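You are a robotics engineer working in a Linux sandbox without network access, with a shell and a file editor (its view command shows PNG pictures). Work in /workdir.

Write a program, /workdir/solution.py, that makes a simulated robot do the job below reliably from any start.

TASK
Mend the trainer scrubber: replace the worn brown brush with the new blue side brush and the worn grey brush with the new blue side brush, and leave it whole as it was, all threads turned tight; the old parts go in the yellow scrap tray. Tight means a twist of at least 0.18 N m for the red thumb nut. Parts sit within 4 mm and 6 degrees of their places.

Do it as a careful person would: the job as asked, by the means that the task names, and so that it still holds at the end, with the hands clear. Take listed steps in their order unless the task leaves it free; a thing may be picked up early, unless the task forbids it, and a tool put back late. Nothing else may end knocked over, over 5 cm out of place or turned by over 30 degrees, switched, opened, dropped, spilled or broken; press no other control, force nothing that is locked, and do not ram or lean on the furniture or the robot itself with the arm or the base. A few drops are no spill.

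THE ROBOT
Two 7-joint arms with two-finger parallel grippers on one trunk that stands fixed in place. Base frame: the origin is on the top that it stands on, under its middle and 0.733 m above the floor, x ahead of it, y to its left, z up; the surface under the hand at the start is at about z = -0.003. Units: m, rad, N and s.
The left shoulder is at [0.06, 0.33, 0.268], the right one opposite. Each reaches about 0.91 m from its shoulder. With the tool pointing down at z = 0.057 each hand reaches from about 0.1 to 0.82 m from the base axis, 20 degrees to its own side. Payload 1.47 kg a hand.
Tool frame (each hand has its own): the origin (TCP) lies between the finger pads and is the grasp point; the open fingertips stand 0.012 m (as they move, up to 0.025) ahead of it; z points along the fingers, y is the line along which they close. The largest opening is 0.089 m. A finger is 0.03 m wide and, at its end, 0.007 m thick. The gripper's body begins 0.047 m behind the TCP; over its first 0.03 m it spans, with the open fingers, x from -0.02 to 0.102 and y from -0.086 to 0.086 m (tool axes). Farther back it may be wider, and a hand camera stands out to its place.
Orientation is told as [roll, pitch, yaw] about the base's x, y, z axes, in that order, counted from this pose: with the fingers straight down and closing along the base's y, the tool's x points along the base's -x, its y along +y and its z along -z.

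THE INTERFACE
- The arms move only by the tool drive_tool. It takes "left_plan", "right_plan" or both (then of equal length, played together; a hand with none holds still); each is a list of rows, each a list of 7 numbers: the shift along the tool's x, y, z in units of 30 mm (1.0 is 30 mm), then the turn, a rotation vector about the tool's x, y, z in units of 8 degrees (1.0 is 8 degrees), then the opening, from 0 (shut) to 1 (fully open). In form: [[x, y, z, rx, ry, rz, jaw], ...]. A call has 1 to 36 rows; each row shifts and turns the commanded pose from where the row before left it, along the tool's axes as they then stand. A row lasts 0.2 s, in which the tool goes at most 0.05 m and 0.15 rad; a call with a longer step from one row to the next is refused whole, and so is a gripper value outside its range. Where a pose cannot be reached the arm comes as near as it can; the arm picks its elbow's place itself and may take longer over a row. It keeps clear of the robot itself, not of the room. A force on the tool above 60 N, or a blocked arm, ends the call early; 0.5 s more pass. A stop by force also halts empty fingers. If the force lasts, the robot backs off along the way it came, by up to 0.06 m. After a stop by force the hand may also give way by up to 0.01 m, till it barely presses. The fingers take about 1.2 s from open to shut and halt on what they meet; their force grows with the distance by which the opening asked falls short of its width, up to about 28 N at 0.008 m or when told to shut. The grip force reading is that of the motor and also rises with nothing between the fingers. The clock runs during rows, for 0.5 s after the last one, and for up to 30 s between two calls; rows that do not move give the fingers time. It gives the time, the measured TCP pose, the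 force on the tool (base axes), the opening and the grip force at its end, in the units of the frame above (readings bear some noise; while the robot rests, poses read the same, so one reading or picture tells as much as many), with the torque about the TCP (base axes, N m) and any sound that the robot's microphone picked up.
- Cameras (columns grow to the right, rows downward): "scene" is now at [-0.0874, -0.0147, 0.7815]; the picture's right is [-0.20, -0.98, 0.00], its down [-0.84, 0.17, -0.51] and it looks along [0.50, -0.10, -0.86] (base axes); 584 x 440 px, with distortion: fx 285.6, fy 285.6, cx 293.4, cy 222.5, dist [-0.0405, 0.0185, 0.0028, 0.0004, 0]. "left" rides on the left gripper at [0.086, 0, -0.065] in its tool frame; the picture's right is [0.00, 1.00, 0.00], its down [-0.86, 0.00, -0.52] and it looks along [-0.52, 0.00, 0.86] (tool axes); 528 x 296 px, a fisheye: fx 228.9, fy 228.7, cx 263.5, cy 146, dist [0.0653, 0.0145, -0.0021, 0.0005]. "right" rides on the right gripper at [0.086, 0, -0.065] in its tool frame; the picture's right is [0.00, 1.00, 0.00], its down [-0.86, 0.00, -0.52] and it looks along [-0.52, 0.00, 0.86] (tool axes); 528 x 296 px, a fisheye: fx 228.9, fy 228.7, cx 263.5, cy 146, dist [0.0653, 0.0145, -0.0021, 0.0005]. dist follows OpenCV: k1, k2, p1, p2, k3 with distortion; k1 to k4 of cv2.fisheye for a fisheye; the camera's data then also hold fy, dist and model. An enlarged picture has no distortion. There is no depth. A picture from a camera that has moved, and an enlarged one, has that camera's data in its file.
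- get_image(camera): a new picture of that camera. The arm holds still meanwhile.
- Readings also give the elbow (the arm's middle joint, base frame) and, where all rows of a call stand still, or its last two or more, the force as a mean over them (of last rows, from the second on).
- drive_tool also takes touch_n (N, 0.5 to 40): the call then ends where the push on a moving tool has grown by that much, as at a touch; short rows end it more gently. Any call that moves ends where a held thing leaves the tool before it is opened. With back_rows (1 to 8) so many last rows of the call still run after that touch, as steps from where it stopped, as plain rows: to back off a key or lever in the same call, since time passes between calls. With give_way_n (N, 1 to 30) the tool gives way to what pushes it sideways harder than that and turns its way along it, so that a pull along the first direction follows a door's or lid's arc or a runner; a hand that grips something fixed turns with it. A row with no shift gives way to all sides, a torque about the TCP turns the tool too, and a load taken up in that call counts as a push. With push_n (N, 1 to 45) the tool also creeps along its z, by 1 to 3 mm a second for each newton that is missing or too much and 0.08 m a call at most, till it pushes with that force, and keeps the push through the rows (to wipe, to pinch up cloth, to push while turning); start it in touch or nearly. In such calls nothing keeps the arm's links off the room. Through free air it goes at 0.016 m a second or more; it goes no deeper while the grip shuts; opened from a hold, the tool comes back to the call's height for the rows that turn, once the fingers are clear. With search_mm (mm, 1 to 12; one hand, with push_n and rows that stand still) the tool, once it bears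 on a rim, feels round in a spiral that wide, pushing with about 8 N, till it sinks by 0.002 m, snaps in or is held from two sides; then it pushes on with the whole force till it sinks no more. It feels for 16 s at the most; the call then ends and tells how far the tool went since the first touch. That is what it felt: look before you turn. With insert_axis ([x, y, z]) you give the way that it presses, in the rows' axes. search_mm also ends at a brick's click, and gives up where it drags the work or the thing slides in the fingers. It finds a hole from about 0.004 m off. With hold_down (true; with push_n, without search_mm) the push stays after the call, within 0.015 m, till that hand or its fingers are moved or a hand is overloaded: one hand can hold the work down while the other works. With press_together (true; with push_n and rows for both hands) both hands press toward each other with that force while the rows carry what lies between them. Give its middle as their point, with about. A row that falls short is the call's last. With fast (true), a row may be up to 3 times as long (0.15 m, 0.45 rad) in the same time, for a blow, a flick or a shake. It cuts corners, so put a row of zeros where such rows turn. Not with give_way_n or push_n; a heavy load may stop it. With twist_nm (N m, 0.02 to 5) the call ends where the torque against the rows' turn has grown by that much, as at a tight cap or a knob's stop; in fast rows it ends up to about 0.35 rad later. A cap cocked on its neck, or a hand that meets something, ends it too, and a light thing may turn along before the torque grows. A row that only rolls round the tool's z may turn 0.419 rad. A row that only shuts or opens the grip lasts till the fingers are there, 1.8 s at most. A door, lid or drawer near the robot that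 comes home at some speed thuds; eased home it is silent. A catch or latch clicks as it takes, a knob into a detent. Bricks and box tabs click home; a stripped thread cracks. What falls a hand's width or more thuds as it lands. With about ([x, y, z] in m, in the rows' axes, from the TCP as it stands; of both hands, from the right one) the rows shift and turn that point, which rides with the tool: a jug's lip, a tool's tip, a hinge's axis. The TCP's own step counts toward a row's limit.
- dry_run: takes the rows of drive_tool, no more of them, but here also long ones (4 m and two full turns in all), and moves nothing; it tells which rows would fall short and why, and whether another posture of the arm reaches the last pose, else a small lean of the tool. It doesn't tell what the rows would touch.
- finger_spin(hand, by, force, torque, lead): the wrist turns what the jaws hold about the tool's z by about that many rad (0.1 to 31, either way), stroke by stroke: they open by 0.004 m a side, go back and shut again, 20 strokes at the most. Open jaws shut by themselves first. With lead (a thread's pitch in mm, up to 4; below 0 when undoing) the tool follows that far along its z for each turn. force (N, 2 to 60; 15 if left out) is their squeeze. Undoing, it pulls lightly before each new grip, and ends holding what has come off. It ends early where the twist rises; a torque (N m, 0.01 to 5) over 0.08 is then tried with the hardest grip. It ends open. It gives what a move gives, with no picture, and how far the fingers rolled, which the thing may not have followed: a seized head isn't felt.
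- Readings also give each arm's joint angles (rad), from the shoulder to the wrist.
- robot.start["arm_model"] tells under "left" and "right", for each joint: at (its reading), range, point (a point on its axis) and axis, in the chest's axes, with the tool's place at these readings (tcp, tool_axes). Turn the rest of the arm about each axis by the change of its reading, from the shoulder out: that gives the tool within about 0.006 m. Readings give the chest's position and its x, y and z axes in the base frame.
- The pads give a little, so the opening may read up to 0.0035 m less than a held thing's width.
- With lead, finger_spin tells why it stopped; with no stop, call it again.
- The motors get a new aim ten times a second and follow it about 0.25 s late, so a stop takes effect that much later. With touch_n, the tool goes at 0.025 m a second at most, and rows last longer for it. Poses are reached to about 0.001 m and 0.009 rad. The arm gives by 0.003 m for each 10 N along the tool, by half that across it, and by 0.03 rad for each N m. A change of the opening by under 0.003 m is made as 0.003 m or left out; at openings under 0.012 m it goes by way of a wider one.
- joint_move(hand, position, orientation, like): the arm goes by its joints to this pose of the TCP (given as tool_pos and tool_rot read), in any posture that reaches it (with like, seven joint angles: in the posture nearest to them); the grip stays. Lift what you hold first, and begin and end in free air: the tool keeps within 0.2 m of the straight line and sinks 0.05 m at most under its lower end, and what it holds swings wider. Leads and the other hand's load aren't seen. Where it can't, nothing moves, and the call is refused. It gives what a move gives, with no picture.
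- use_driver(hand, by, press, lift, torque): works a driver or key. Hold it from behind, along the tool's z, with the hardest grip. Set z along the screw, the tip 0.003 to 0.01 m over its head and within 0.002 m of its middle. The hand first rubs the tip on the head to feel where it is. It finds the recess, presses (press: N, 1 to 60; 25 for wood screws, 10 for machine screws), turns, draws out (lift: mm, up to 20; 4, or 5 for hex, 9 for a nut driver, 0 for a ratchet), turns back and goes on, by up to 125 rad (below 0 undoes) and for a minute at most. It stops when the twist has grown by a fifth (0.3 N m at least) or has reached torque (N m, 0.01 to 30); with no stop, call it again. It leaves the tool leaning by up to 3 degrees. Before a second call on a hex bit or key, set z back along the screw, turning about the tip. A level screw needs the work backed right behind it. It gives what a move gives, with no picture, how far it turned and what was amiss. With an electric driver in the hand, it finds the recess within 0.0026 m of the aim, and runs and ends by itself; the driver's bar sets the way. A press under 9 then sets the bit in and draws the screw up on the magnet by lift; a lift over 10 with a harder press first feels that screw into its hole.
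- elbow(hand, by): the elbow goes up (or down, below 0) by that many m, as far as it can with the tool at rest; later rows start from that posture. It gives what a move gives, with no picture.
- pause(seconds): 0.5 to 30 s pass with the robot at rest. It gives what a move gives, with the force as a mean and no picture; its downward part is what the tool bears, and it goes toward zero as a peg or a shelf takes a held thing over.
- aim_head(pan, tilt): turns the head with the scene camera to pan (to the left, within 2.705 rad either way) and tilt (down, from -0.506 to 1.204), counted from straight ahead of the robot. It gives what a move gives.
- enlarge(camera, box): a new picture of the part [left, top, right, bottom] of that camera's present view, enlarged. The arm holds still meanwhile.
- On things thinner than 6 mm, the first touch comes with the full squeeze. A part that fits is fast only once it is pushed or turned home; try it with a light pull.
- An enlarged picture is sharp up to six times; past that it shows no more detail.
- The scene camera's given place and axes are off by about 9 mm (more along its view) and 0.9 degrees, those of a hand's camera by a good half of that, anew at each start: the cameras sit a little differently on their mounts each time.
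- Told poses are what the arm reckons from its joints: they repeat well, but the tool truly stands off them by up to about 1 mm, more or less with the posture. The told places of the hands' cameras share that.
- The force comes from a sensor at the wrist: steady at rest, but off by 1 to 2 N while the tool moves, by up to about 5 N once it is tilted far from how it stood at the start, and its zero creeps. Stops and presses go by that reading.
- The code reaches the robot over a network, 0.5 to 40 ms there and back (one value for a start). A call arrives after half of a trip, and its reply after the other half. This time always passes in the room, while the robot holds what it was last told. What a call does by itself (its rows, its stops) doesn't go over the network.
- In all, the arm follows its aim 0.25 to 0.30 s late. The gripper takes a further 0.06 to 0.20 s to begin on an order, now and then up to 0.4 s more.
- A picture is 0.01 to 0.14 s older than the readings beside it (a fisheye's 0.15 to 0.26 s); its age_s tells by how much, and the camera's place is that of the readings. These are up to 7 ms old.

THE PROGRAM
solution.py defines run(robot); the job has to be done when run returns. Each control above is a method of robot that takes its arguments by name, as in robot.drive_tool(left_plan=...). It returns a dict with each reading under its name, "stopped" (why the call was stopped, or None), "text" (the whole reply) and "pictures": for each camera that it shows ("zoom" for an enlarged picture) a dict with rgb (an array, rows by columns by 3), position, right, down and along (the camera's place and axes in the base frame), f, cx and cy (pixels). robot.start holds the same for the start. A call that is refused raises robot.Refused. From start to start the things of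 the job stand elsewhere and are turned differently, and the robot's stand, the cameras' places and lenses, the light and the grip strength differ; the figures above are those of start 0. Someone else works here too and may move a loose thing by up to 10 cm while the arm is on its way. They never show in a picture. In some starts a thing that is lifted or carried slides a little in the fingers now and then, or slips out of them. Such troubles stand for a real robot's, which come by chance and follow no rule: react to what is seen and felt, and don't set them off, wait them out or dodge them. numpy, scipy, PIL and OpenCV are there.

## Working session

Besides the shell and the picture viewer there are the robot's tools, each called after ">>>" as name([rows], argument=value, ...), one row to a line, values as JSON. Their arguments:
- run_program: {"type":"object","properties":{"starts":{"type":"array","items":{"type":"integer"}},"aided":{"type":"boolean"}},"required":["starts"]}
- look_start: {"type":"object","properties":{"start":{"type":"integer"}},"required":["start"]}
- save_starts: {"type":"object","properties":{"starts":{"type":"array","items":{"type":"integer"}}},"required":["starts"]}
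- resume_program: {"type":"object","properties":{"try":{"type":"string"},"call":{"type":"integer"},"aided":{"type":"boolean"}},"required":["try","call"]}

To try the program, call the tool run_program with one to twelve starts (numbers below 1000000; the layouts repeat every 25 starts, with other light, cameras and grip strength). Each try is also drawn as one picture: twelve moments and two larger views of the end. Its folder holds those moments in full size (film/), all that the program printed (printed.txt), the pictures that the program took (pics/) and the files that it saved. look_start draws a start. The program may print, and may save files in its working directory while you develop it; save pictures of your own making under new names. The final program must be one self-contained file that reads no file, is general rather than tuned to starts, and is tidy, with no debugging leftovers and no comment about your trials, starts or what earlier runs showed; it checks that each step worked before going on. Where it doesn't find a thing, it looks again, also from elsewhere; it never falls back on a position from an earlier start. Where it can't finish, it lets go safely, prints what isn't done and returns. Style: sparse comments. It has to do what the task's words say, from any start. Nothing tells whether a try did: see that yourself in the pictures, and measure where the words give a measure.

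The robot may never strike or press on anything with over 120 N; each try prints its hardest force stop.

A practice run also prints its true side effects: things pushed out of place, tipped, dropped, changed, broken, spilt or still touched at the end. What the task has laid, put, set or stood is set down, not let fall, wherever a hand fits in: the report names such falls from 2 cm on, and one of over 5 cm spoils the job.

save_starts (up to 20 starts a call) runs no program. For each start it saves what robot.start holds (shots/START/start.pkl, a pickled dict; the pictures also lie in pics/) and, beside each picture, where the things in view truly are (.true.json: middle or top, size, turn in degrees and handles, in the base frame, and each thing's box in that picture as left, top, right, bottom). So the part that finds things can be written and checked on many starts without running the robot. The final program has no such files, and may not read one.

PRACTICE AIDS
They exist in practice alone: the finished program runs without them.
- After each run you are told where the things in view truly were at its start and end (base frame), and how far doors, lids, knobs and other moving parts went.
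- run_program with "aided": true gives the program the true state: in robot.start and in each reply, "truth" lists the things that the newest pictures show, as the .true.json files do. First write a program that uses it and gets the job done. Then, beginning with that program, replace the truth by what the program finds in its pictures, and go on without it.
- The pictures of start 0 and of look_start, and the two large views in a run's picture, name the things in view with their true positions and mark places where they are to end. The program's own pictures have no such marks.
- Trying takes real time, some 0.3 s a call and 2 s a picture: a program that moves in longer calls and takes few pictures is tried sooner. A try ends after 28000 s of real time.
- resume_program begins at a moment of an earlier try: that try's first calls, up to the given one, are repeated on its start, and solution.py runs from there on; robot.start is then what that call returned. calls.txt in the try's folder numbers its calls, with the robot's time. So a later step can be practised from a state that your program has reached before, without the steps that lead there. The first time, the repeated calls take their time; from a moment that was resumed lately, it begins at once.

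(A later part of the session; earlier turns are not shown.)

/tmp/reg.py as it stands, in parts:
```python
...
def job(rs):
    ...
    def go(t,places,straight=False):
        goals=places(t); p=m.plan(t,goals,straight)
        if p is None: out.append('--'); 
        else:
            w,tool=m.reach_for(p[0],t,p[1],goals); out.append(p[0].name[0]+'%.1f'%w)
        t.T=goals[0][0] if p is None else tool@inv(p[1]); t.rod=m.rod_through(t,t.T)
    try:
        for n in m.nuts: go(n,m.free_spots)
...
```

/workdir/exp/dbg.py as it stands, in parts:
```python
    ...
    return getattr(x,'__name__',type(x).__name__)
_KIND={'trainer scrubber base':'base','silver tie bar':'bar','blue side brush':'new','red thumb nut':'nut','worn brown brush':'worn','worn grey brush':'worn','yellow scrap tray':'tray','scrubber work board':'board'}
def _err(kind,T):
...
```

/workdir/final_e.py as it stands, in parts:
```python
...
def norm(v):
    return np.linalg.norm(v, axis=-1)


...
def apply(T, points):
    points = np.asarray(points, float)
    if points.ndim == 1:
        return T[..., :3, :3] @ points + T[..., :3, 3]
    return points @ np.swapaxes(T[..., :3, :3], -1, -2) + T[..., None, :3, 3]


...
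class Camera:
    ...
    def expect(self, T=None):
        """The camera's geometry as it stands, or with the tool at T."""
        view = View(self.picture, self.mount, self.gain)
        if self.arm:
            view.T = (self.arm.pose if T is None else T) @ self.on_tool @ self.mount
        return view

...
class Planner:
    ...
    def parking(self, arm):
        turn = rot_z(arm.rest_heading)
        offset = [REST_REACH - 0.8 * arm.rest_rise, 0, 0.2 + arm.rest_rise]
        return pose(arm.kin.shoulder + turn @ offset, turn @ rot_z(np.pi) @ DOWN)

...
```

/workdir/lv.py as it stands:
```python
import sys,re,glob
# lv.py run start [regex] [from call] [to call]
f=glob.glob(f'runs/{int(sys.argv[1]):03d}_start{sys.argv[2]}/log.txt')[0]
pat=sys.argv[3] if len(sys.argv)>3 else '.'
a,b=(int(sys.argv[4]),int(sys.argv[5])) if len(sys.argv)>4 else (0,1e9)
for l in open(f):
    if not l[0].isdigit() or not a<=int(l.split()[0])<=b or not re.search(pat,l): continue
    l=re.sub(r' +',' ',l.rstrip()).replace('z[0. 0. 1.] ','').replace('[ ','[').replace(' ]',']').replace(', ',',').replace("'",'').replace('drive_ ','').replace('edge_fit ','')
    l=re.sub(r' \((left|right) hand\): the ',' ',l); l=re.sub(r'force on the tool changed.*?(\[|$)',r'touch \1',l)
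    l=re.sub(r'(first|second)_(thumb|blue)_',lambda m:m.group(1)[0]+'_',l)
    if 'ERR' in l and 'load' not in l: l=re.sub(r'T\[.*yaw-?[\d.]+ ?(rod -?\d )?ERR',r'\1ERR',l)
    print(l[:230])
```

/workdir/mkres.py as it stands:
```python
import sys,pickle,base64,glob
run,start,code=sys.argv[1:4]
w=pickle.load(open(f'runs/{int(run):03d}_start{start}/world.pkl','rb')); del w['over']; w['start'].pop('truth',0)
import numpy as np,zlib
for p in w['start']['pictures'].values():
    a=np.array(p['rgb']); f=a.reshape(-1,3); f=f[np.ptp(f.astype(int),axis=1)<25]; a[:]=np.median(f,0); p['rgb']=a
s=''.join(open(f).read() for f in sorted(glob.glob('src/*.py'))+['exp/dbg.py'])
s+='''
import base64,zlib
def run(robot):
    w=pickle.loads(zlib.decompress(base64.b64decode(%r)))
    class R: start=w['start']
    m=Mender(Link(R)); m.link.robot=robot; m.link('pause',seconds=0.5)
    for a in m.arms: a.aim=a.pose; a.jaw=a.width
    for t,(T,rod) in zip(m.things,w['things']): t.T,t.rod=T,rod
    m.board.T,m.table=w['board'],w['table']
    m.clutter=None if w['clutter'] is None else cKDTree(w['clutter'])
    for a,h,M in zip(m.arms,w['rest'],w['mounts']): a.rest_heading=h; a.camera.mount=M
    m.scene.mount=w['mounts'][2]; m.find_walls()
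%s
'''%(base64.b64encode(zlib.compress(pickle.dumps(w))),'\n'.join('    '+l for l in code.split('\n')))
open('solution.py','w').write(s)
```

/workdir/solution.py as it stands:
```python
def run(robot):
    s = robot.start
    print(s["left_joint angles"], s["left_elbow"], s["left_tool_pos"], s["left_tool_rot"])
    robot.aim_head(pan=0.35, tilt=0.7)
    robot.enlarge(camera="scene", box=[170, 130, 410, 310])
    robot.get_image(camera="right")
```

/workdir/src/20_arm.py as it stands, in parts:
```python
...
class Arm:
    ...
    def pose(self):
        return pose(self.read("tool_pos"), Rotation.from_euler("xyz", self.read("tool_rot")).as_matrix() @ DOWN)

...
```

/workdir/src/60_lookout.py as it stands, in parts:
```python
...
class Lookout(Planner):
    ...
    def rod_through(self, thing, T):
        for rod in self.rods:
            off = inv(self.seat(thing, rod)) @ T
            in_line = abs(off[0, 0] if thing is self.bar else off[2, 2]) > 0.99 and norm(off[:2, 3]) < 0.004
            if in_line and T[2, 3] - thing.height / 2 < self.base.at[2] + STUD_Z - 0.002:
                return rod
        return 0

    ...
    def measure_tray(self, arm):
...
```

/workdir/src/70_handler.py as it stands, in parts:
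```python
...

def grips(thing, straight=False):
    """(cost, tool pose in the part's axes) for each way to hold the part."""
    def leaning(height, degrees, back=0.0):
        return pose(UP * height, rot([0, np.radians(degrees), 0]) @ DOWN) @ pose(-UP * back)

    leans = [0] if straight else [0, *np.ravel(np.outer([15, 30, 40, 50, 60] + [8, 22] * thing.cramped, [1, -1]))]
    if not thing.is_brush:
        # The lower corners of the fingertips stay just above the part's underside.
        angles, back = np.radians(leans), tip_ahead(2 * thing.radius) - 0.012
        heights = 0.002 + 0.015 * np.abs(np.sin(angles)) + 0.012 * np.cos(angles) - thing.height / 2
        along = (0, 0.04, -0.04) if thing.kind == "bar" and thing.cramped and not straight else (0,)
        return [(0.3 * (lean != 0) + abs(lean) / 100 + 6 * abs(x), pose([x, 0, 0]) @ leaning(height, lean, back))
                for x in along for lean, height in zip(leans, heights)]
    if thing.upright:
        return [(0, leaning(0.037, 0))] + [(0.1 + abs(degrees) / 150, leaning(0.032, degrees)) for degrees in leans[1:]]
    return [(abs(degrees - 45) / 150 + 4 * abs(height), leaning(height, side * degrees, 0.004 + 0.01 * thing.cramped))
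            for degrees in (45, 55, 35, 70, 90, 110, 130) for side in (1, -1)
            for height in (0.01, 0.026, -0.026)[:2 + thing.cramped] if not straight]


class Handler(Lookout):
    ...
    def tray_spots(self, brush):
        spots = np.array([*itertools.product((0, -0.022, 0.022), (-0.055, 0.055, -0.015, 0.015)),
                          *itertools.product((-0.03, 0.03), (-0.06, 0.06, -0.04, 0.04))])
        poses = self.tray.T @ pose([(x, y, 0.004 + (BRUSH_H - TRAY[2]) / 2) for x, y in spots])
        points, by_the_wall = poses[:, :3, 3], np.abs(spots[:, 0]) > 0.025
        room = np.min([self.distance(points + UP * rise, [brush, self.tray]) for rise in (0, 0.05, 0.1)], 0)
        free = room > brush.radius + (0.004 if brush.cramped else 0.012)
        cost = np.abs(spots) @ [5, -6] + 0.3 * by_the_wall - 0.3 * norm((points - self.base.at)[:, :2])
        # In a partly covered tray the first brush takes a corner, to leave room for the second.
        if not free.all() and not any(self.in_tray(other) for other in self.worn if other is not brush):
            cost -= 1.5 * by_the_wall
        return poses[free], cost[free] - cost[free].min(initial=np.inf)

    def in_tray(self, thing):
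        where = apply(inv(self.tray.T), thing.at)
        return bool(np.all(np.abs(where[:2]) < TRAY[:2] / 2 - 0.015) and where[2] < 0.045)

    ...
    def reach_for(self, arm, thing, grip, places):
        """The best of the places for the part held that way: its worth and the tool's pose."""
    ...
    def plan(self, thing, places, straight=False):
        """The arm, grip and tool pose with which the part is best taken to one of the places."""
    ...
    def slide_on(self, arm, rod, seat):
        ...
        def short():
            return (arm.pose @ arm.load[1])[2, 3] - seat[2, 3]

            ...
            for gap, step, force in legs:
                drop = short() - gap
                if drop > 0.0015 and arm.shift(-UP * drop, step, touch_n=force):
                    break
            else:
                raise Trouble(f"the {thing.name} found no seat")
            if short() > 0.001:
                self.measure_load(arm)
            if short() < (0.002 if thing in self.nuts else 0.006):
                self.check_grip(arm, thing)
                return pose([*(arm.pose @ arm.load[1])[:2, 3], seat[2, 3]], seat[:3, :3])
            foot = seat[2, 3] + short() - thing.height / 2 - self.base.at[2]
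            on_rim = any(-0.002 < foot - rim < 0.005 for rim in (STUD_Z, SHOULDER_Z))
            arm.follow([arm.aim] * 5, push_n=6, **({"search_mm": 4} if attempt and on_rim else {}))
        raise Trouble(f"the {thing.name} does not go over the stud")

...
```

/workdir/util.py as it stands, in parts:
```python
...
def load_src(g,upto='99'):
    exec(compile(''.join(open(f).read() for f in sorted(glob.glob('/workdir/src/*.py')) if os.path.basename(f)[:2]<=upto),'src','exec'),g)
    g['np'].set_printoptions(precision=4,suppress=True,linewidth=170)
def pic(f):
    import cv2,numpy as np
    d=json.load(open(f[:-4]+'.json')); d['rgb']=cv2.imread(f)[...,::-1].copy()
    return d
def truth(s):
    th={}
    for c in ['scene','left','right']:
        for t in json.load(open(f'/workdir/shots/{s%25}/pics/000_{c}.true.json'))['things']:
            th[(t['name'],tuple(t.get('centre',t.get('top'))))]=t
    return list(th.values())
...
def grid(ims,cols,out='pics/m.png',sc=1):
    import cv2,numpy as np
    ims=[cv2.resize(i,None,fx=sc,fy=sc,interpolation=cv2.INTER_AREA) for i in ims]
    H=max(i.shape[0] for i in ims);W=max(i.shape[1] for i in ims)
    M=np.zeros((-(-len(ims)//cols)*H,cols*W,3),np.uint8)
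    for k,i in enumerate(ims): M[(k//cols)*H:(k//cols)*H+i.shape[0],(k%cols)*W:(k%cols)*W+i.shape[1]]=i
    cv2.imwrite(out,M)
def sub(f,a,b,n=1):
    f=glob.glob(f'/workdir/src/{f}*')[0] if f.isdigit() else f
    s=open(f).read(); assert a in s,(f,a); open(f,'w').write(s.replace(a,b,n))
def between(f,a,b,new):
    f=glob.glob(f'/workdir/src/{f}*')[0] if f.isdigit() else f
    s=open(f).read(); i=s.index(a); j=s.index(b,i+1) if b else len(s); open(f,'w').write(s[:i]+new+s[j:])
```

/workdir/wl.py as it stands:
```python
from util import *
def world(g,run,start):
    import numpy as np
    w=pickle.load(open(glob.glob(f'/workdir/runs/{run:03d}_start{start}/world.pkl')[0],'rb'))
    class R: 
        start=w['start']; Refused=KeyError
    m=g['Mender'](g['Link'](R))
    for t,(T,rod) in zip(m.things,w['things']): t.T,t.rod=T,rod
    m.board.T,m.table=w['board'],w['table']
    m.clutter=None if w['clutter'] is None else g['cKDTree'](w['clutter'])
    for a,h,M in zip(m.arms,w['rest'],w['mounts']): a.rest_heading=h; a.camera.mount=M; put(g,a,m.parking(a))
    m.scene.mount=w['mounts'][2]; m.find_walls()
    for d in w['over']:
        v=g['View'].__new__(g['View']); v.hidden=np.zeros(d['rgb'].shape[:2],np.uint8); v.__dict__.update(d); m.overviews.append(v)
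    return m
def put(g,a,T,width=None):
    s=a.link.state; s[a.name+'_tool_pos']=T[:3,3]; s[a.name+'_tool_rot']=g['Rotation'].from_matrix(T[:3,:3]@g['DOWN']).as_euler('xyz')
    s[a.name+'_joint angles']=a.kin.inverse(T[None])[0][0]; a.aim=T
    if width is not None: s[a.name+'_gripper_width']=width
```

```bash
cd /workdir; cat > /tmp/e.py <<'E'
from util import *
sub('70','''        # In a partly covered tray the first brush takes a corner, to leave room for the second.
        if not free.all() and not any(self.in_tray(other) for other in self.worn if other is not brush):
            cost -= 1.5 * by_the_wall
''','''        if not any(self.in_tray(other) for other in self.worn if other is not brush):
            # The first brush leaves the nearest spot to the second; in a partly covered tray it takes a corner.
            stretch = cdist(points, [arm.kin.shoulder for arm in self.arms]).min(1)
            cost += norm(points - points[np.argmin(stretch + ~free)]) < 0.059
            cost -= 1.5 * by_the_wall * (not free.all())
''')
sub('70','''            if short() < (0.002 if thing in self.nuts else 0.006):
''','''            # A bar that is cocked on its studs settles when it is let go.
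            if short() < (0.002 if thing in self.nuts else 0.012 if thing is self.bar and attempt > 1 else 0.006):
''')
E
export PYTHONPATH=.:$PYTHONPATH OMP_NUM_THREADS=1; python /tmp/e.py; python /tmp/reg.py src > /tmp/b.txt; cat /tmp/b.txt; sed -n '505,540p' runs/052_start266/calls.txt | tr '\n' ';'
```

```text
(35, 101) r0.9 l0.8 l0.9 r1.0 -- l1.0 r1.0 l1.0 r1.0 l1.0
(35, 109) r0.9 r0.8 l0.9 l1.0 r1.0 l1.0 -- l1.0 r1.0 r1.0
(40, 210) r0.9 r0.8 r0.9 r0.7 l1.0 -- r0.3 r1.0 r1.0 r0.9
(43, 218) r0.9 l0.8 r0.8 l0.9 l1.0 r1.0 l1.0 r1.0 r1.0 l1.0
(49, 257) l0.8 l0.8 r0.9 r1.0 r1.0 l1.0 l1.0 r1.0 l1.0 l1.0
(49, 258) r0.9 r0.7 r0.7 r1.0 l1.0 r1.0 r1.0 r0.9 l1.0 r1.0
(53, 266) l0.8 l0.8 r0.9 r-0.0 l1.0 l0.1 r1.0 r1.0 l1.0 l1.0
(53, 270) r0.9 r0.8 r0.9 r1.0 r1.0 -- IndexError('index 0 is out of bounds for axis 0 with size 0')
505 761.5 s pause;506 761.6 s get_image;507 763.3 s drive_tool;508 764.5 s drive_tool;509 765.6 s pause;510 765.6 s get_image;511 767.5 s drive_tool;512 769.5 s pause;513 770.8 s drive_tool;514 771.9 s drive_tool;515 774.9 s drive_tool;516 776.0 s pause;517 776.0 s enlarge;518 777.7 s drive_tool;519 778.9 s pause;520 778.9 s get_image;521 791.3 s enlarge;522 795.3 s drive_tool;523 796.8 s aim_head;524 797.9 s pause;525 797.9 s get_image;526 800.3 s aim_head;527 801.4 s pause;528 801.4 s get_image;529 803.3 s aim_head;530 804.4 s pause;531 804.5 s get_image;532 808.6 s drive_tool;533 809.7 s pause;534 809.7 s enlarge;535 812.2 s drive_tool;536 813.4 s pause;537 813.4 s get_image;538 826.9 s enlarge;539 830.9 s drive_tool;540 832.3 s aim_head;
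```

```bash
cd /workdir; cat > /tmp/e.py <<'E'
from util import *
between('70','''        if not any(self.in_tray(other) for other in self.worn if other is not brush):
''','''    def in_tray''','''        poses, points, cost = poses[free], points[free], cost[free]
        if free.any() and not any(self.in_tray(other) for other in self.worn if other is not brush):
            # The first brush leaves the second a spot that a hand gets to.
            ways = list(itertools.product(self.arms, [leaning(0.032, degrees) for degrees in (0, 40)]))
            reach = [max(self.reach_for(arm, brush, grip, (T[None], 0))[0] for arm, grip in ways) for T in poses]
            cost -= 2 * np.max(np.maximum(reach, 0) * np.interp(cdist(points, points), [0.055, 0.07], [0, 1]), 1)
        return poses, cost - cost.min(initial=np.inf)

''')
sub('70','''def grips(thing, straight=False):
    """(cost, tool pose in the part's axes) for each way to hold the part."""
    def leaning(height, degrees, back=0.0):
        return pose(UP * height, rot([0, np.radians(degrees), 0]) @ DOWN) @ pose(-UP * back)

''','''def leaning(height, degrees, back=0.0):
    return pose(UP * height, rot([0, np.radians(degrees), 0]) @ DOWN) @ pose(-UP * back)


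def grips(thing, straight=False):
    """(cost, tool pose in the part's axes) for each way to hold the part."""
''')
sub('/tmp/reg.py',"        if p is None: out.append('--'); \n","        if p is None:\n            t.cramped=True; goals=places(t); p=m.plan(t,goals,straight); out.append('C')\n        if p is None: out.append('--'); \n")
sub('/tmp/reg.py',"t.rod=m.rod_through(t,t.T)\n","t.rod=m.rod_through(t,t.T); t.cramped=False\n        if t in m.worn: out[-1]+=str(apply(inv(m.tray.T),t.at)[:2].round(3))\n")
E
export PYTHONPATH=.:$PYTHONPATH OMP_NUM_THREADS=1; python /tmp/e.py; time python /tmp/reg.py src > /tmp/b.txt; cat /tmp/b.txt; sed -n '484,505p' runs/052_start266/calls.txt | tr '\n' ';'
```

```text
(35, 101) r0.9 l0.8 l0.9 r1.0[0.    0.055] C -- l1.0[ 0.    -0.055] r1.0 l1.0 r1.0 l1.0
(35, 109) r0.9 r0.8 l0.9 l1.0[-0.    -0.055] r1.0 l1.0[-0.     0.055] C -- l1.0 r1.0 r1.0
(40, 210) r0.9 r0.8 r0.9 r0.7[-0.    -0.055] l1.0 C --[0.    0.055] r0.3 r1.0 r1.0 r0.9
(43, 218) r0.9 l0.8 r0.8 r1.0[ 0.    -0.055] l1.0 l0.7[-0.022  0.055] l1.0 r1.0 r1.0 l1.0
(49, 257) l0.8 l0.8 r0.9 l1.0[0.    0.055] r1.0 r1.0[ 0.    -0.055] l1.0 r1.0 l1.0 l1.0
(49, 258) r0.9 r0.7 r0.7 r1.0[-0.    -0.055] l1.0 r1.0[0.    0.055] r1.0 r0.9 l1.0 r1.0
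(53, 266) l0.8 l0.8 r0.9 l0.0[-0.022  0.015] l1.0 r0.6[-0.022 -0.055] r1.0 r1.0 l1.0 l1.0
(53, 270) r0.9 r0.8 r0.9 r0.9[-0.03 -0.06] r1.0 r0.7[ 0.03 -0.04] r1.0 r1.0 r1.0 r1.0
484 740.4 s pause;485 740.4 s enlarge;486 740.5 s get_image;487 742.5 s drive_tool;488 743.2 s drive_tool;489 744.0 s drive_tool;490 746.0 s drive_tool;491 747.1 s pause;492 747.1 s get_image;493 748.9 s drive_tool;494 749.6 s drive_tool;495 750.8 s drive_tool;496 752.1 s drive_tool;497 753.2 s pause;498 753.2 s get_image;499 755.0 s drive_tool;500 756.3 s drive_tool;501 757.4 s pause;502 757.4 s get_image;503 759.2 s drive_tool;504 760.4 s drive_tool;505 761.5 s pause;
real	0m19.469s
user	0m36.538s
sys	0m1.131s
```

```bash
cd /workdir; python mkres.py 53 266 "for rod,n in zip(m.rods,m.new): n.rod=rod; n.T=m.seat(n,rod)
for t in m.worn+m.nuts: t.rod=0; t.T=pose([0.87,0.03,0.05])
m.bar.rod=0; m.bar.T=shifted(m.bar.T,UP*0.008); m.bar.lost_at=m.bar.at
m.recover(); m.inspect(min(m.arms, key=lambda arm: norm(arm.pose[:3, 3] - m.base.at))); m.search(m.bar); m.put_on(m.bar,1); print('ok',m.bar.rod,m.bar.at)"
```

```text
(no output)
```

>>> resume_program(try="052_start266", call=514)

```text
start 266: the program ran to its end; ended at 797 s after 17 calls; force stops 0; side effects: none; picture: runs/055_start266/film.png
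truly, at the start (base frame, m): trainer scrubber base middle [0.487, 0.014, 0.086], turned 1.0 degrees; silver tie bar middle [0.487, 0.014, 0.14], turned 1.0 degrees; blue side brush middle [0.278, -0.128, 0.05], turned -127.0 degrees; blue side brush middle [0.319, 0.034, 0.062], turned -173.0 degrees; red thumb nut middle [0.415, 0.013, 0.159], turned -49.0 degrees; red thumb nut middle [0.559, 0.016, 0.157], turned 153.0 degrees; worn brown brush middle [0.415, 0.013, 0.08], turned 1.0 degrees; worn grey brush middle [0.559, 0.016, 0.08], turned 1.0 degrees; scrap tray top [0.877, 0.03, 0.004], turned -20.0 degrees; scrubber leaflet middle [0.534, 0.305, 0.133], turned 0.0 degrees
truly, at the end (base frame, m): trainer scrubber base middle [0.487, 0.014, 0.086], turned 1.0 degrees; silver tie bar middle [0.487, 0.014, 0.14], turned 1.0 degrees; blue side brush middle [0.559, 0.016, 0.08], turned -87.0 degrees; blue side brush middle [0.416, 0.013, 0.08], turned -167.0 degrees; red thumb nut middle [0.168, 0.009, 0.008], turned 146.0 degrees; red thumb nut middle [0.165, 0.109, 0.008], turned 130.0 degrees; worn brown brush middle [0.84, -0.016, 0.054], turned 9.0 degrees; worn grey brush middle [0.877, 0.087, 0.054], turned 87.0 degrees; scrap tray top [0.877, 0.03, 0.004], turned -20.0 degrees; scrubber work board middle [0.477, 0.024, 0.006], turned 1.0 degrees; scrubber leaflet middle [0.534, 0.305, 0.133], turned 0.0 degrees
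ok -1 [0.4866 0.0141 0.1416]
```

```bash
cd /workdir; cat src/*.py exp/dbg.py > solution.py; python -c "import solution"; rm -f log.txt
```

```text
(no output)
```

>>> run_program(starts=[266,270], aided=true)

```text
start 266: the simulator could not run this start; take another

start 270: the simulator could not run this start; take another
```

```bash
cd /workdir; ls -d runs/05[4-9]*; ls runs/056* 2>/dev/null | head; df -h /workdir /tmp | tail -2; du -sh runs; free -m | head -2; wc solution.py; ps aux --sort=-%cpu | head -4 | cut -c1-160
```

```text
runs/054_start266
runs/055_start266
runs/056_start266
runs/056_start270
runs/056_start266:
log.txt
pics
printed.txt
solution.py
world.pkl

runs/056_start270:
log.txt
pics
/dev/vda        252G   11G   72G  13% /
/dev/vda        252G   11G   72G  13% /
8.6G	runs
               total        used        free      shared  buff/cache   available
Mem:            3984         346        3463          13         451        3638
  2214  12788 109136 solution.py
USER       PID %CPU %MEM    VSZ   RSS TTY      STAT START   TIME COMMAND
root         1  0.5  0.3  66640 14412 ?        S<Ll 02:25   7:02 /process_api --firecracker-init --addr 0.0.0.0:2024 --max-ws-buffer-size 32768 --block-local-co
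root     12338  0.1  0.0      0     0 ?        I    20:52   0:07 [kdamond.0]
```

```bash
cd /workdir; for s in 266 270; do ls -la runs/056_start$s | tail -6; cat runs/056_start$s/printed.txt | tail -5; tail -3 runs/056_start$s/log.txt | cut -c1-220; done
```

```text
drwxr-xr-x   2 agent agent   20480 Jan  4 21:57 .link
-rw-r--r--   1 agent agent   33150 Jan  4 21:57 log.txt
drwxr-xr-x   2 agent agent    4096 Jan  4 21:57 pics
-rw-r--r--   1 agent agent       0 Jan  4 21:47 printed.txt
-rw-r--r--   1 agent agent  109136 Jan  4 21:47 solution.py
-rw-r--r--   1 agent agent 7815074 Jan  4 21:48 world.pkl
345 584s   !! fetch no hand gets at the worn grey brush
345 584s  !! scrap no hand gets at the worn grey brush
345 584s  > recover 
drwxr-xr-x   2 agent agent   24576 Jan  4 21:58 .link
-rw-r--r--   1 agent agent   42955 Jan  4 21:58 log.txt
drwxr-xr-x   2 agent agent   12288 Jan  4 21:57 pics
-rw-r--r--   1 agent agent       0 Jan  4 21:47 printed.txt
-rw-r--r--   1 agent agent  109136 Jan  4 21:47 solution.py
-rw-r--r--   1 agent agent 7802254 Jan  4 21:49 world.pkl
441 640s   !! fetch no hand gets at the worn grey brush
441 640s  !! scrap no hand gets at the worn grey brush
441 640s  > recover 
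```

```bash
cd /workdir; python lv.py 56 266 '[<>!] ' 285 350 | grep -vE 'edges|travel' | cut -c1-200 | head -40; echo; python lv.py 56 270 '!!|scrap|carry|set_down|measure =|let_go|tray' 200 450 | cut -c1-200 | head -50; ls -lat --time-style=full-iso runs/056_start266/.link | head -6;  ls -lat --time-style=full-iso runs/056_start270/.link | head -6;
```

```text
285 433s > measure_load left
287 434s < measure_load = True T[-0.0274 0.0001 0.0153] z[0.863 0. -0.505] yaw-180.0ERR worn [-0.8 -0.5 0.1] yaw 45.4 tilt 0/0.3
287 434s > let_go left T[0.8376 -0.0151 0.0552] z[0. -0. 1.] yaw174.4
290 438s > measure left worn_brown_brush
292 439s < measure = True rod 0 ERR worn [-1.1 0.2 1.1] yaw 44.4 tilt 0/0.3
292 439s > persist put_on f_brush -1
292 439s > put_on f_brush -1
292 439s > fetch f_brush <lambda>
292 439s > inspect left
297 444s < inspect = View ERR base [-0.1 0.2 1.2] yaw 0.3 tilt 0/0.0
297 444s > pick_up f_brush left T[0. 0. 0.037] z[0. 0. -1.] yaw180.0 T[0.2784 -0.128 0.089] z[0.001 -0.007 -1.] yaw-69.7
299 450s > measure left f_brush
301 451s < measure = True rod 0 ERR new [0.7 -0.8 1.7] yaw 132.3 tilt 0/0.9
306 458s > lift left
307 460s > measure_load left
309 461s < measure_load = True T[-0.0004 0.0001 0.0374] z[0.011 0. -1.] yaw180.0ERR new [0.1 -0.8 1.2] yaw -122.4 tilt 0/0.6
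309 461s < fetch = left
309 461s > slide_on left -1 T[0.4149 0.0125 0.0812] yaw1.3
312 465s > measure_load left
313 465s < measure_load = True T[-0.0008 -0.0001 0.0373] z[0.013 0. -1.] yaw180.0ERR new [0. -0. 1.4] yaw -122.9 tilt 0/0.2
319 479s < slide_on = T[0.4154 0.0129 0.0812] yaw1.3
319 479s > let_go left T[0.4154 0.0129 0.0812] yaw1.3
322 482s > measure left f_brush
324 484s < measure = True rod -1 ERR new [0.2 -0.2 1.9] yaw 103.3 tilt 0/0.1
324 484s > persist scrap worn_grey_brush
324 484s > scrap worn_grey_brush
324 484s > fetch worn_grey_brush tray_spots
324 484s > stages worn_grey_brush (arr(10,4,4),arr(10,)) False False
324 484s < stages = ([],[])
324 484s > stages worn_grey_brush ([],[]) False False
324 484s < stages = ([],[])
324 484s > stages worn_grey_brush (arr(11,4,4),arr(11,)) False False
324 484s < stages = ([],[])
324 484s > stages worn_grey_brush ([],[]) False False
324 484s < stages = ([],[])
324 484s !! fetch no hand gets at the worn grey brush
324 484s !! scrap no hand gets at the worn grey brush
324 484s > recover
326 517s > back_out left
326 517s < back_out = True

232 346s > carry right (arr(24,4,4),arr(24,)) 0.03
235 357s < carry = T[0.4734 0.1986 -0.0003] z[-0. 0. 1.] yaw-117.0
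235 357s > set_down right T[0.4734 0.1986 -0.0003] z[-0. 0. 1.] yaw-117.0
242 364s > let_go right T[0.4734 0.1986 -0.0003] z[-0. 0. 1.] yaw-117.0
264 391s > carry right (arr(24,4,4),arr(24,)) 0.03
267 399s < carry = T[0.4102 -0.1253 -0.0013] yaw3.1
267 399s > set_down right T[0.4102 -0.1253 -0.0013] yaw3.1
274 406s > let_go right T[0.4102 -0.1253 -0.0013] yaw3.1
279 411s > persist scrap worn_brown_brush
279 411s > scrap worn_brown_brush
279 411s > fetch worn_brown_brush tray_spots
295 435s > put_in_tray right
295 435s > carry right (arr(7,4,4),[0.6765 0.793 0.78 0.12 0.1346 0. 0.1193]) 0.06
299 446s < carry = T[0.7958 -0.0297 0.0457] z[0. -0. 1.] yaw-151.6
301 447s < measure_tray right = True
301 447s > set_down right T[0.7958 -0.0297 0.0457] z[0. -0. 1.] yaw-151.6
306 452s !! set_down something is in the way of the worn brown brush
306 452s !! put_in_tray something is in the way of the worn brown brush
306 452s !! scrap something is in the way of the worn brown brush
309 459s > carry right (arr(24,4,4),arr(24,)) 0.03
311 465s < carry = T[0.6009 0.0452 0.0537] yaw-176.8
311 465s > set_down right T[0.6009 0.0452 0.0537] yaw-176.8
318 472s > let_go right T[0.6009 0.0452 0.0537] yaw-176.8
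337 495s > scrap worn_brown_brush
337 495s > fetch worn_brown_brush tray_spots
349 512s > put_in_tray right
349 512s > carry right (arr(6,4,4),[0.5572 0.6737 0.6607 0.2114 0.3091 0.]) 0.06
352 519s < carry = T[0.7428 -0.007 0.0457] z[-0. -0. 1.] yaw-151.5
354 520s < measure_tray right = False
354 520s !! put_in_tray the scrap tray is not where it was
354 520s !! scrap the scrap tray is not where it was
355 522s > carry right (arr(24,4,4),arr(24,)) 0.03
357 529s < carry = T[0.6012 0.0453 0.0537] z[0. -0. 1.] yaw-146.8
357 529s > set_down right T[0.6012 0.0453 0.0537] z[0. -0. 1.] yaw-146.8
364 536s > let_go right T[0.6012 0.0453 0.0537] z[0. -0. 1.] yaw-146.8
374 545s > search scrap_tray
376 552s > measure left scrap_tray
378 554s < measure_tray left = True
378 554s < measure = True rod 0 ERR tray [-3.8 -18.6 -0.8] yaw 1.4 tilt 0/0.0
378 554s > scrap worn_brown_brush
378 554s > fetch worn_brown_brush tray_spots
390 573s > put_in_tray right
390 573s > carry right (arr(7,4,4),[0.6763 0.7928 0.7797 0.2069 0.2266 0. 0.1195]) 0.06
392 579s < carry = T[0.7401 -0.0143 0.0457] z[-0. 0. 1.] yaw-150.6
394 580s < measure_tray right = True
394 580s > carry right (arr(8,4,4),arr(8,)) 0.06
396 586s < carry = T[0.7185 0.0121 0.0457] z[-0. -0. 1.] yaw-155.0
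398 588s < measure_tray right = True
398 588s > carry right (arr(6,4,4),[1.5914 1.6965 1.0935 1.3456 0. 1.0333]) 0.06
399 589s < carry = T[0.7299 0.0208 0.0457] z[-0. -0. 1.] yaw-153.0
total 2800
drwxr-xr-x 2 agent agent 20480 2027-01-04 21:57:57.223877521 +0000 .
-rw-r--r-- 1 agent agent    58 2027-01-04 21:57:57.223877521 +0000 call346
-rw-r--r-- 1 agent agent    90 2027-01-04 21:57:31.141141374 +0000 call345
-rw-r--r-- 1 agent agent    90 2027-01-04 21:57:30.218762420 +0000 call344
-rw-r--r-- 1 agent agent    89 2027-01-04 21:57:29.011401171 +0000 call343
total 3576
drwxr-xr-x 2 agent agent 24576 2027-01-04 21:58:20.474897457 +0000 .
-rw-r--r-- 1 agent agent    58 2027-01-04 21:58:20.474897457 +0000 call442
-rw-r--r-- 1 agent agent    91 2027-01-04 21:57:35.326101721 +0000 call441
-rw-r--r-- 1 agent agent    58 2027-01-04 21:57:34.776807342 +0000 call440
-rw-r--r-- 1 agent agent   421 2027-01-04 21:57:33.859988186 +0000 call439
```

```bash
cd /workdir; cat pc.py | head -20; python pc.py 3 0.8 56:270:301 56:270:354 56:270:378 56:270:394 56:270:398 56:270:401; python lv.py 56 270 'ERR tray|!!|let_go' 0 450 | cut -c1-160 | tail -12; python lv.py 56 266 'ERR tray|carry' 0 290 | cut -c1-200;  export PYTHONPATH=.:$PYTHONPATH OMP_NUM_THREADS=1; python /tmp/reg.py src | tail -2
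```

```text
import sys,glob,re
from util import *
# picture file of a call: pc(run,start,call)
def pc(run,start,call):
    d=glob.glob(f'/workdir/runs/{int(run):03d}_start{start}')[0]
    calls=[int(l.split()[0]) for l in open(d+'/calls.txt') if l.split()[-1] in('get_image','enlarge')]
    fs=[f for f in sorted(glob.glob(d+'/pics/*.png')) if not f.split('/')[-1].startswith('000_')]
    fs.sort(key=lambda f:int(f.split('/')[-1].split('_')[0]))
    calls=calls[len(calls)-len(fs):]
    return fs[max(i for i,c in enumerate(calls) if c<=int(call))]
if __name__=='__main__':
    import cv2
    cols,sc=int(sys.argv[1]),float(sys.argv[2])
    fs=[pc(*a.split(':')) for a in sys.argv[3:]]
    print([f.split('/')[-1] for f in fs])
    ims=[cv2.imread(f) for f in fs]
    grid([cv2.resize(i,None,fx=min(528/i.shape[1],400/i.shape[0]),fy=min(528/i.shape[1],400/i.shape[0]),interpolation=cv2.INTER_AREA) for i in ims],cols,sc=sc)
306 452s !! set_down something is in the way of the worn brown brush
306 452s !! put_in_tray something is in the way of the worn brown brush
306 452s !! scrap something is in the way of the worn brown brush
318 472s > let_go right T[0.6009 0.0452 0.0537] yaw-176.8
354 520s !! put_in_tray the scrap tray is not where it was
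354 520s !! scrap the scrap tray is not where it was
364 536s > let_go right T[0.6012 0.0453 0.0537] z[0. -0. 1.] yaw-146.8
378 554s < measure = True rod 0 ERR tray [-3.8 -18.6 -0.8] yaw 1.4 tilt 0/0.0
406 595s > let_go right T[0.7299 0.0208 0.0457] z[-0. -0. 1.] yaw-153.0
436 634s > let_go right T[0.3301 0.031 0.0717] yaw3.1
441 640s !! fetch no hand gets at the worn grey brush
441 640s !! scrap no hand gets at the worn grey brush
100 130s < measure = True rod 0 ERR tray [0.6 -1.4 0.7] yaw -0.6 tilt 0/0.0
148 212s > carry right (arr(24,4,4),arr(24,)) 0.03
150 221s < carry = T[0.167 0.0074 0.0092] z[-0. 0. 1.] yaw-103.7
213 319s > carry right (arr(24,4,4),arr(24,)) 0.03
215 329s < carry = T[0.3927 -0.2477 0.0092] z[-0. -0. 1.] yaw-163.7
243 361s > carry right (arr(24,4,4),arr(24,)) 0.03
245 369s < carry = T[0.4701 -0.1454 0.0082] z[0. -0. 1.] yaw1.0
275 414s > carry left (arr(20,4,4),arr(20,)) 0.06
279 425s < carry = T[0.8376 -0.0151 0.0552] z[0. -0. 1.] yaw174.4
(56, 266) l0.8 l0.8 r0.9 l-0.2[-0.03  0.04] l1.0 r0.8[-0.022 -0.055] r1.0 r1.0 l1.0 l1.0
(56, 270) r0.9 r0.8 r0.9 r1.0[ 0.03 -0.06] r1.0 l0.6[-0.03 -0.04] r1.0 r1.0 r1.0 r1.0Traceback (most recent call last):
  File "/workdir/pc.py", line 14, in <module>
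    fs=[pc(*a.split(':')) for a in sys.argv[3:]]
        ~~^^^^^^^^^^^^^^^
  File "/workdir/pc.py", line 6, in pc
    calls=[int(l.split()[0]) for l in open(d+'/calls.txt') if l.split()[-1] in('get_image','enlarge')]
                                      ~~~~^^^^^^^^^^^^^^^^
FileNotFoundError: [Errno 2] No such file or directory: '/workdir/runs/056_start270/calls.txt'
```

View /workdir/pics/m.png

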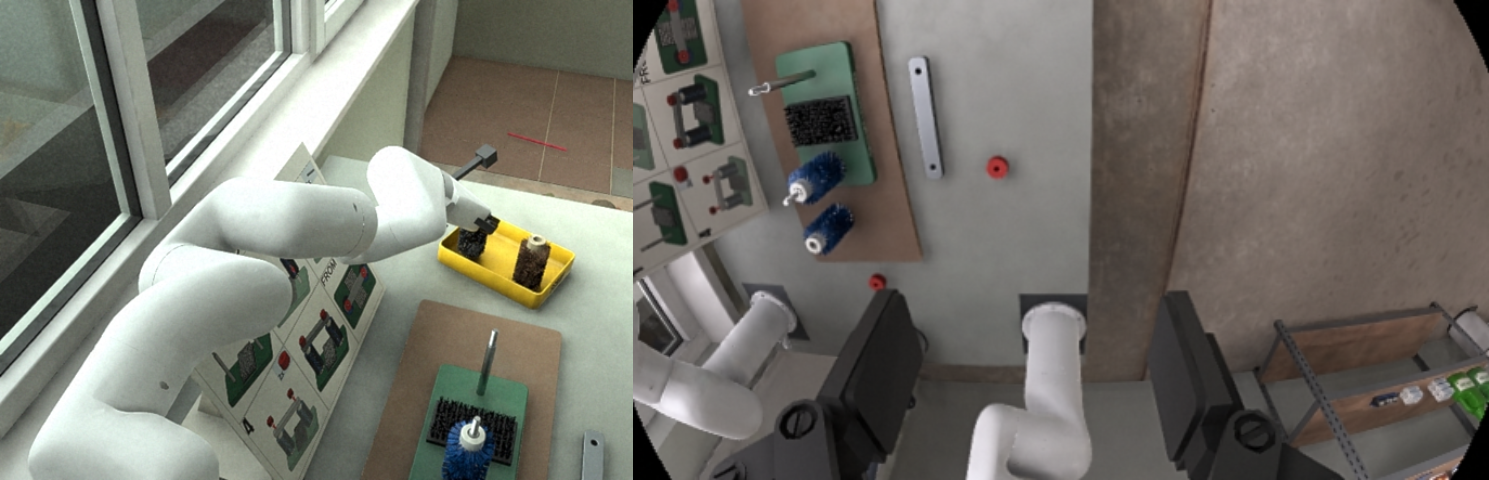

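```bash
cd /workdir; cat > /tmp/e.py <<'E'
from util import *
import cv2,numpy as np
fs=[]
for f in sorted(glob.glob('runs/056_start270/pics/*t.png')):
    d=json.load(open(f[:-4]+'.json')); p=np.array(d['position']); a=np.array(d['along'])
    hit=p+a*(0.03-p[2])/a[2]
    if np.linalg.norm(hit[:2]-[0.78,0.03])<0.12 and p[2]<0.4: fs.append(f); print(f,p)
grid([cv2.imread(f) for f in fs[:9]],3,sc=0.8)
E
export PYTHONPATH=.:$PYTHONPATH; python /tmp/e.py; python lv.py 56 270 'tray' 0 250 | cut -c1-160 | tail; grep -n "def outline_fit" -A28 src/40*.py;  grep -n "def blobs" -A22 src/40*.py; grep -n '^BODY' -A6 src/*.py
```

```text
runs/056_start270/pics/117_right.png [0.7694 0.0244 0.3301]
runs/056_start270/pics/131_left.png [0.6821 0.0034 0.3039]
runs/056_start270/pics/340_right.png [ 0.8338 -0.0107  0.237 ]
runs/056_start270/pics/374_right.png [ 0.8064 -0.0268  0.2811]
runs/056_start270/pics/396_right.png [0.801  0.0244 0.2236]
runs/056_start270/pics/421_left.png [ 0.6728 -0.0057  0.3015]
runs/056_start270/pics/438_right.png [0.7986 0.0172 0.2227]
runs/056_start270/pics/443_right.png [0.7801 0.0396 0.2227]
runs/056_start270/pics/446_right.png [0.79   0.0497 0.223 ]
runs/056_start270/pics/458_right.png [0.7707 0.0397 0.2675]
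96 123s > search scrap_tray (View,View,View,View)
97 127s > measure right scrap_tray
99 128s < measure_tray right = False
99 128s < measure = False rod 0 ERR tray [-18.4 -30. -0.9] yaw -1.1 tilt 0/0.0
110 145s > measure left scrap_tray
112 146s < measure_tray left = True
112 146s < measure = True rod 0 ERR tray [-4.8 -17.6 -0.8] yaw 0.4 tilt 0/0.0
58:def outline_fit(view, hull, body, guess, freedom):
59-    """Fits the body's outline, shifting it and turning it about the vertical; gives pose and misfit."""
60-    scale = view.scale(guess[:3, 3])
61-
62-    def moved(u):
63-        d = u * freedom
64-        return pose(guess[:3, 3] + d[:3], rot_z(d[3]) @ guess[:3, :3])
65-
66-    def gaps(u):
67-        return outline_gaps(view, hull, apply(moved(u), body)) / scale
68-
69-    def misfit(u):
70-        gap = gaps(u) / (0.001 + 1 / scale)
71-        # Something in front may hide a piece of the outline.
72-        return np.r_[gap / (1 + gap ** 2) ** np.where(gap < 0, 0.35, 0.15), u]
73-
74-    u = least_squares(misfit, np.zeros(4), max_nfev=25, ftol=1e-3).x
75-    return moved(u), np.sqrt(np.mean(gaps(u) ** 2))
76-
77-
78-COLOUR = {"nut": "red", "new": "blue", "worn": "bristly", "tray": "yellow"}
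79-BODY = {"nut": np.vstack([ring(0.0157, z) for z in (-0.008, 0.008)]),
80-        "new": np.vstack([ring(BRUSH_R - 0.001, z) for z in (-0.04, 0.04)]),
81-        "worn": np.vstack([ring(WORN_R - 0.001, z) for z in (-0.04, 0.04)]),
82-        "tray": np.vstack([rounded_rect(TRAY, 0.012, z) for z in (-0.02, 0.02)])}
83-
84-
85-def sightings(view, kind, level, near=None):
86-    """(misfit, pose) for each patch that might be such a part, standing or lying on that level."""
18:def blobs(view, colour, least=12, gap=3):
19-    """The convex outlines of the patches of that colour, the largest first."""
20-    score = tint(view, colour)
21-    mask = (score > 1).astype(np.uint8)
22-    if colour == "red" and view.model is None:
23-        kernel = np.ones((5, 5), np.uint8)
24-        # The bar mirrors the nut, more faintly.
25-        strongest = cv2.dilate(cv2.blur(score, (9, 9)), np.ones((81, 81), np.uint8))
26-        inside = mask & (score > np.minimum(0.7 * strongest, 3))
27-        seeds = 2 * cv2.erode(inside, kernel) + cv2.erode((score < 0.7).astype(np.uint8), kernel)
28-        mask = (cv2.watershed(view.rgb, seeds.astype(np.int32)) == 2).astype(np.uint8)
29-    mask &= ~view.hidden
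30-    kernel = cv2.getStructuringElement(cv2.MORPH_ELLIPSE, (int(gap) | 1,) * 2)
31-    if colour == "blue":
32-        mask = cv2.morphologyEx(mask, cv2.MORPH_CLOSE, kernel)
33-    if colour == "bristly":
34-        mask = cv2.morphologyEx(cv2.morphologyEx(mask, cv2.MORPH_CLOSE, kernel[::3, ::3]), cv2.MORPH_OPEN, kernel)
35-    contours = cv2.findContours(mask, cv2.RETR_EXTERNAL, cv2.CHAIN_APPROX_NONE)[0]
36-    contours = sorted((c for c in contours if cv2.contourArea(c) >= least), key=cv2.contourArea, reverse=True)
37-    return [cv2.convexHull(c)[:, 0].astype(float) for c in contours]
38-
39-
40-COMPASS = ring(1, 0, 36)[:, :2]
src/40_colour.py:79:BODY = {"nut": np.vstack([ring(0.0157, z) for z in (-0.008, 0.008)]),
src/40_colour.py-80-        "new": np.vstack([ring(BRUSH_R - 0.001, z) for z in (-0.04, 0.04)]),
src/40_colour.py-81-        "worn": np.vstack([ring(WORN_R - 0.001, z) for z in (-0.04, 0.04)]),
src/40_colour.py-82-        "tray": np.vstack([rounded_rect(TRAY, 0.012, z) for z in (-0.02, 0.02)])}
src/40_colour.py-83-
src/40_colour.py-84-
src/40_colour.py-85-def sightings(view, kind, level, near=None):
```

View /workdir/pics/m.png

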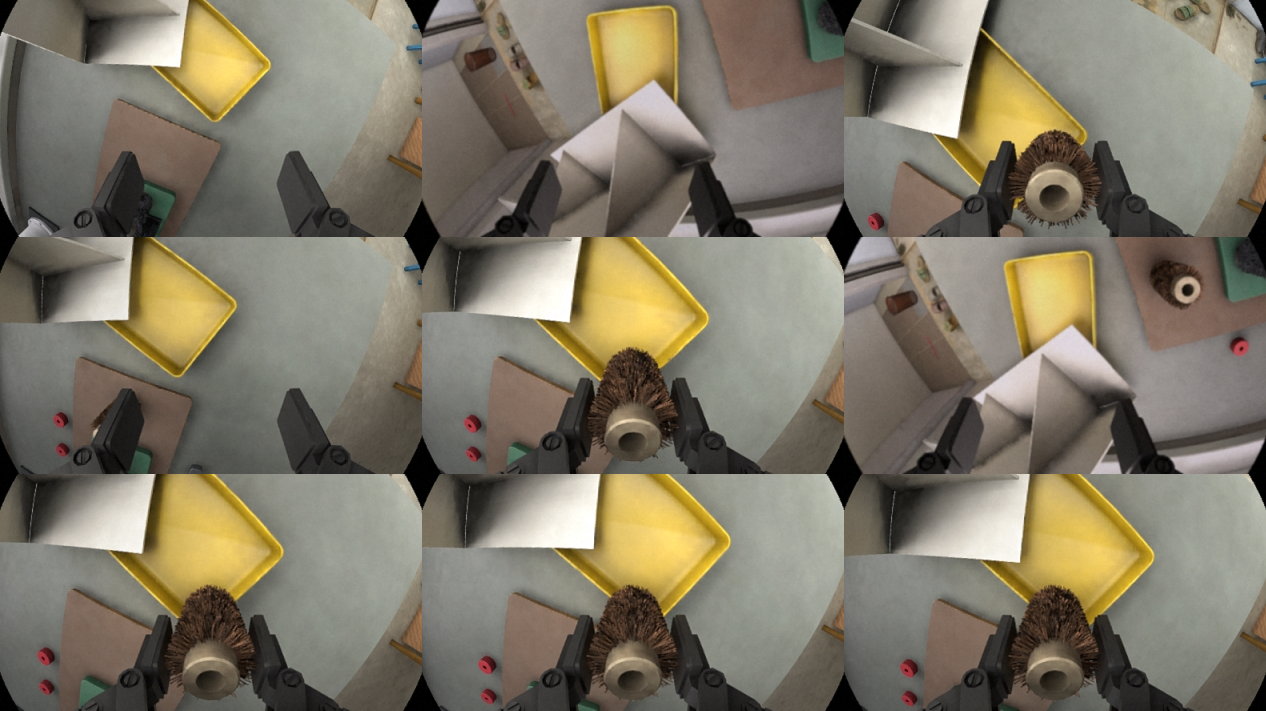

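```bash
cd /workdir; grep -n "def slab_edges" -A8 src/45*.py; grep -n "def edge_search" -A24 src/45*.py; grep -n "def outline_gaps" -A14 src/40*.py; cat > /tmp/tr.py <<'E'
from wl import *
load_src(globals())
import re
def test(rs):
    m=world(globals(),*rs); out=[]
    w=pickle.load(open(f'runs/{rs[0]:03d}_start{rs[1]}/world.pkl','rb'))
    tr=[t for t in (w['start'].get('truth') or truth(rs[1])) if 'yellow scrap' in t['name'] or t['name']=='scrap tray'][0]
    c=np.array(tr.get('centre',tr.get('top')))[:2]; T0=m.tray.T
    for f in sorted(glob.glob(f'runs/{rs[0]:03d}_start{rs[1]}/pics/*t.png')):
        d=json.load(open(f[:-4]+'.json')); p=np.array(d['position']); a=np.array(d['along'])
        hit=p+a*(0.03-p[2])/a[2]
        if norm(hit[:2]-c)<0.12 and p[2]<0.36:
            arm=m.arms['right' in f]; P=pic(f)
            class L:
                def settle(s): pass
                def __call__(s,c,**k): return {'pictures':{arm.name:P}}
                state=m.link.state
            Tc=pose(p,np.array([d['right'],d['down'],d['along']]).T)
            told=arm.camera.expect().told; tool=Tc@inv(inv(arm.pose)@told)
            for b in m.arms: put(globals(),b,m.parking(b))
            put(globals(),arm,tool,0.0888 if p[2]>0.26 else 0.05); arm.camera.link=L()
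            arm.load=None if p[2]>0.26 else (m.worn[0],inv(tool)@pose(tool[:3,3]-UP*0.035))
            m.tray.T=T0; t=time.time(); ok=m.measure_tray(arm); arm.load=None
            out.append(f"{'' if ok else 'NO'}{norm(m.tray.at[:2]-c)*1000:.0f}")
    return f'{rs} '+' '.join(out)
for rs in [(56,270),(56,266),(53,266),(49,258),(49,257),(43,218),(40,210),(35,101),(35,109)]: print(test(rs),flush=True)
E
export PYTHONPATH=.:$PYTHONPATH; python /tmp/tr.py
```

```text
75:def slab_edges(eye, size=PLATE):
76-    """The outline of a flat box, from its underside."""
77-    edges = []
78-    for axis, s in itertools.product((0, 1), (-1, 1)):
79-        out, along = s * np.eye(3)[axis], np.eye(3)[1 - axis] * (size[1 - axis] / 2 - 0.015)
80-        centre = out * size[axis] / 2 + UP * (0.001 if eye @ out > size[axis] / 2 else size[2] - 0.001)
81-        edges.append(straight_edge(centre - along, centre + along, 30))
82-    return np.vstack(edges)
83-
115:def edge_search(view, shape, poses, reach, grain):
116-    """The best match among the poses, each slid in its own plane."""
117-    field = edge_field(view.rgb, max(0.8, 0.6 * grain * view.scale(poses[0][:3, 3])))
118-    steps = [np.arange(-(r // grain), r // grain + 1) * grain for r in np.broadcast_to(reach, 2)]
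119-    slides = np.stack(np.meshgrid(*steps, 0), -1).reshape(-1, 3)
120-    best = (-1, poses[0])
121-    for T in poses:
122-        edges, moves = shape(apply(inv(T), view.eye)), slides @ T[:3, :3].T
123-        scores = edge_score(field, view.project(apply(T, edges[:, :3]) + moves[:, None]), in_picture(view, edges, T)[2])
124-        if scores.max() > best[0]:
125-            best = scores.max(), shifted(T, moves[scores.argmax()])
126-    return best[1]
127-
128-
129-def edge_fit(view, shape, guess, freedom, window=0.0015):
130-    """Pulls the part's edges onto those of the picture; gives the pose and how well they agree."""
131-    scale, freedom = view.scale(guess[:3, 3]), np.asarray(freedom)
132-    field, u = edge_field(view.rgb, max(0.8, 0.00015 * scale)), np.zeros(6)
133-    for width in np.maximum(np.geomspace(window, 0.0006, 4) * scale, 2):
134-        T = nudged(guess, u * freedom)
135-        edges = shape(apply(inv(T), view.eye))
136-        pixels, normals, doubled = in_picture(view, edges, T)
137-        offsets = np.linspace(-width, width, 41)
138-        profile = np.sum(sample(field, pixels[:, None] + offsets[:, None] * normals[:, None]) * doubled[:, None], -1)
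139-        peaks = (profile[:, 1:-1] > np.maximum(profile[:, :-2], 0)) & (profile[:, 1:-1] >= profile[:, 2:])
51:def outline_gaps(view, hull, points):
52-    """By how many pixels the seen outline stands out beyond that of the model, all round."""
53-    pixels = view.project(points)
54-    gaps = extent(hull) + 0.5 - extent(pixels)
55-    return np.where(view.shows(pixels[(pixels @ COMPASS.T).argmax(0)]), gaps, np.maximum(gaps, 0.05 * gaps))
56-
57-
58-def outline_fit(view, hull, body, guess, freedom):
59-    """Fits the body's outline, shifting it and turning it about the vertical; gives pose and misfit."""
60-    scale = view.scale(guess[:3, 3])
61-
62-    def moved(u):
63-        d = u * freedom
64-        return pose(guess[:3, 3] + d[:3], rot_z(d[3]) @ guess[:3, :3])
65-
(56, 270) NO18 18 NO18 NO18 24 19 22 NO18 NO18 NO18
(56, 266) 1 1
(53, 266) 1 NO1 1
(49, 258) 2 1 2
(49, 257) 1 2 NO1
(43, 218) 1 NO1 4
(40, 210) 4
(35, 101) 1 1 1
(35, 109) 7 1 2
```

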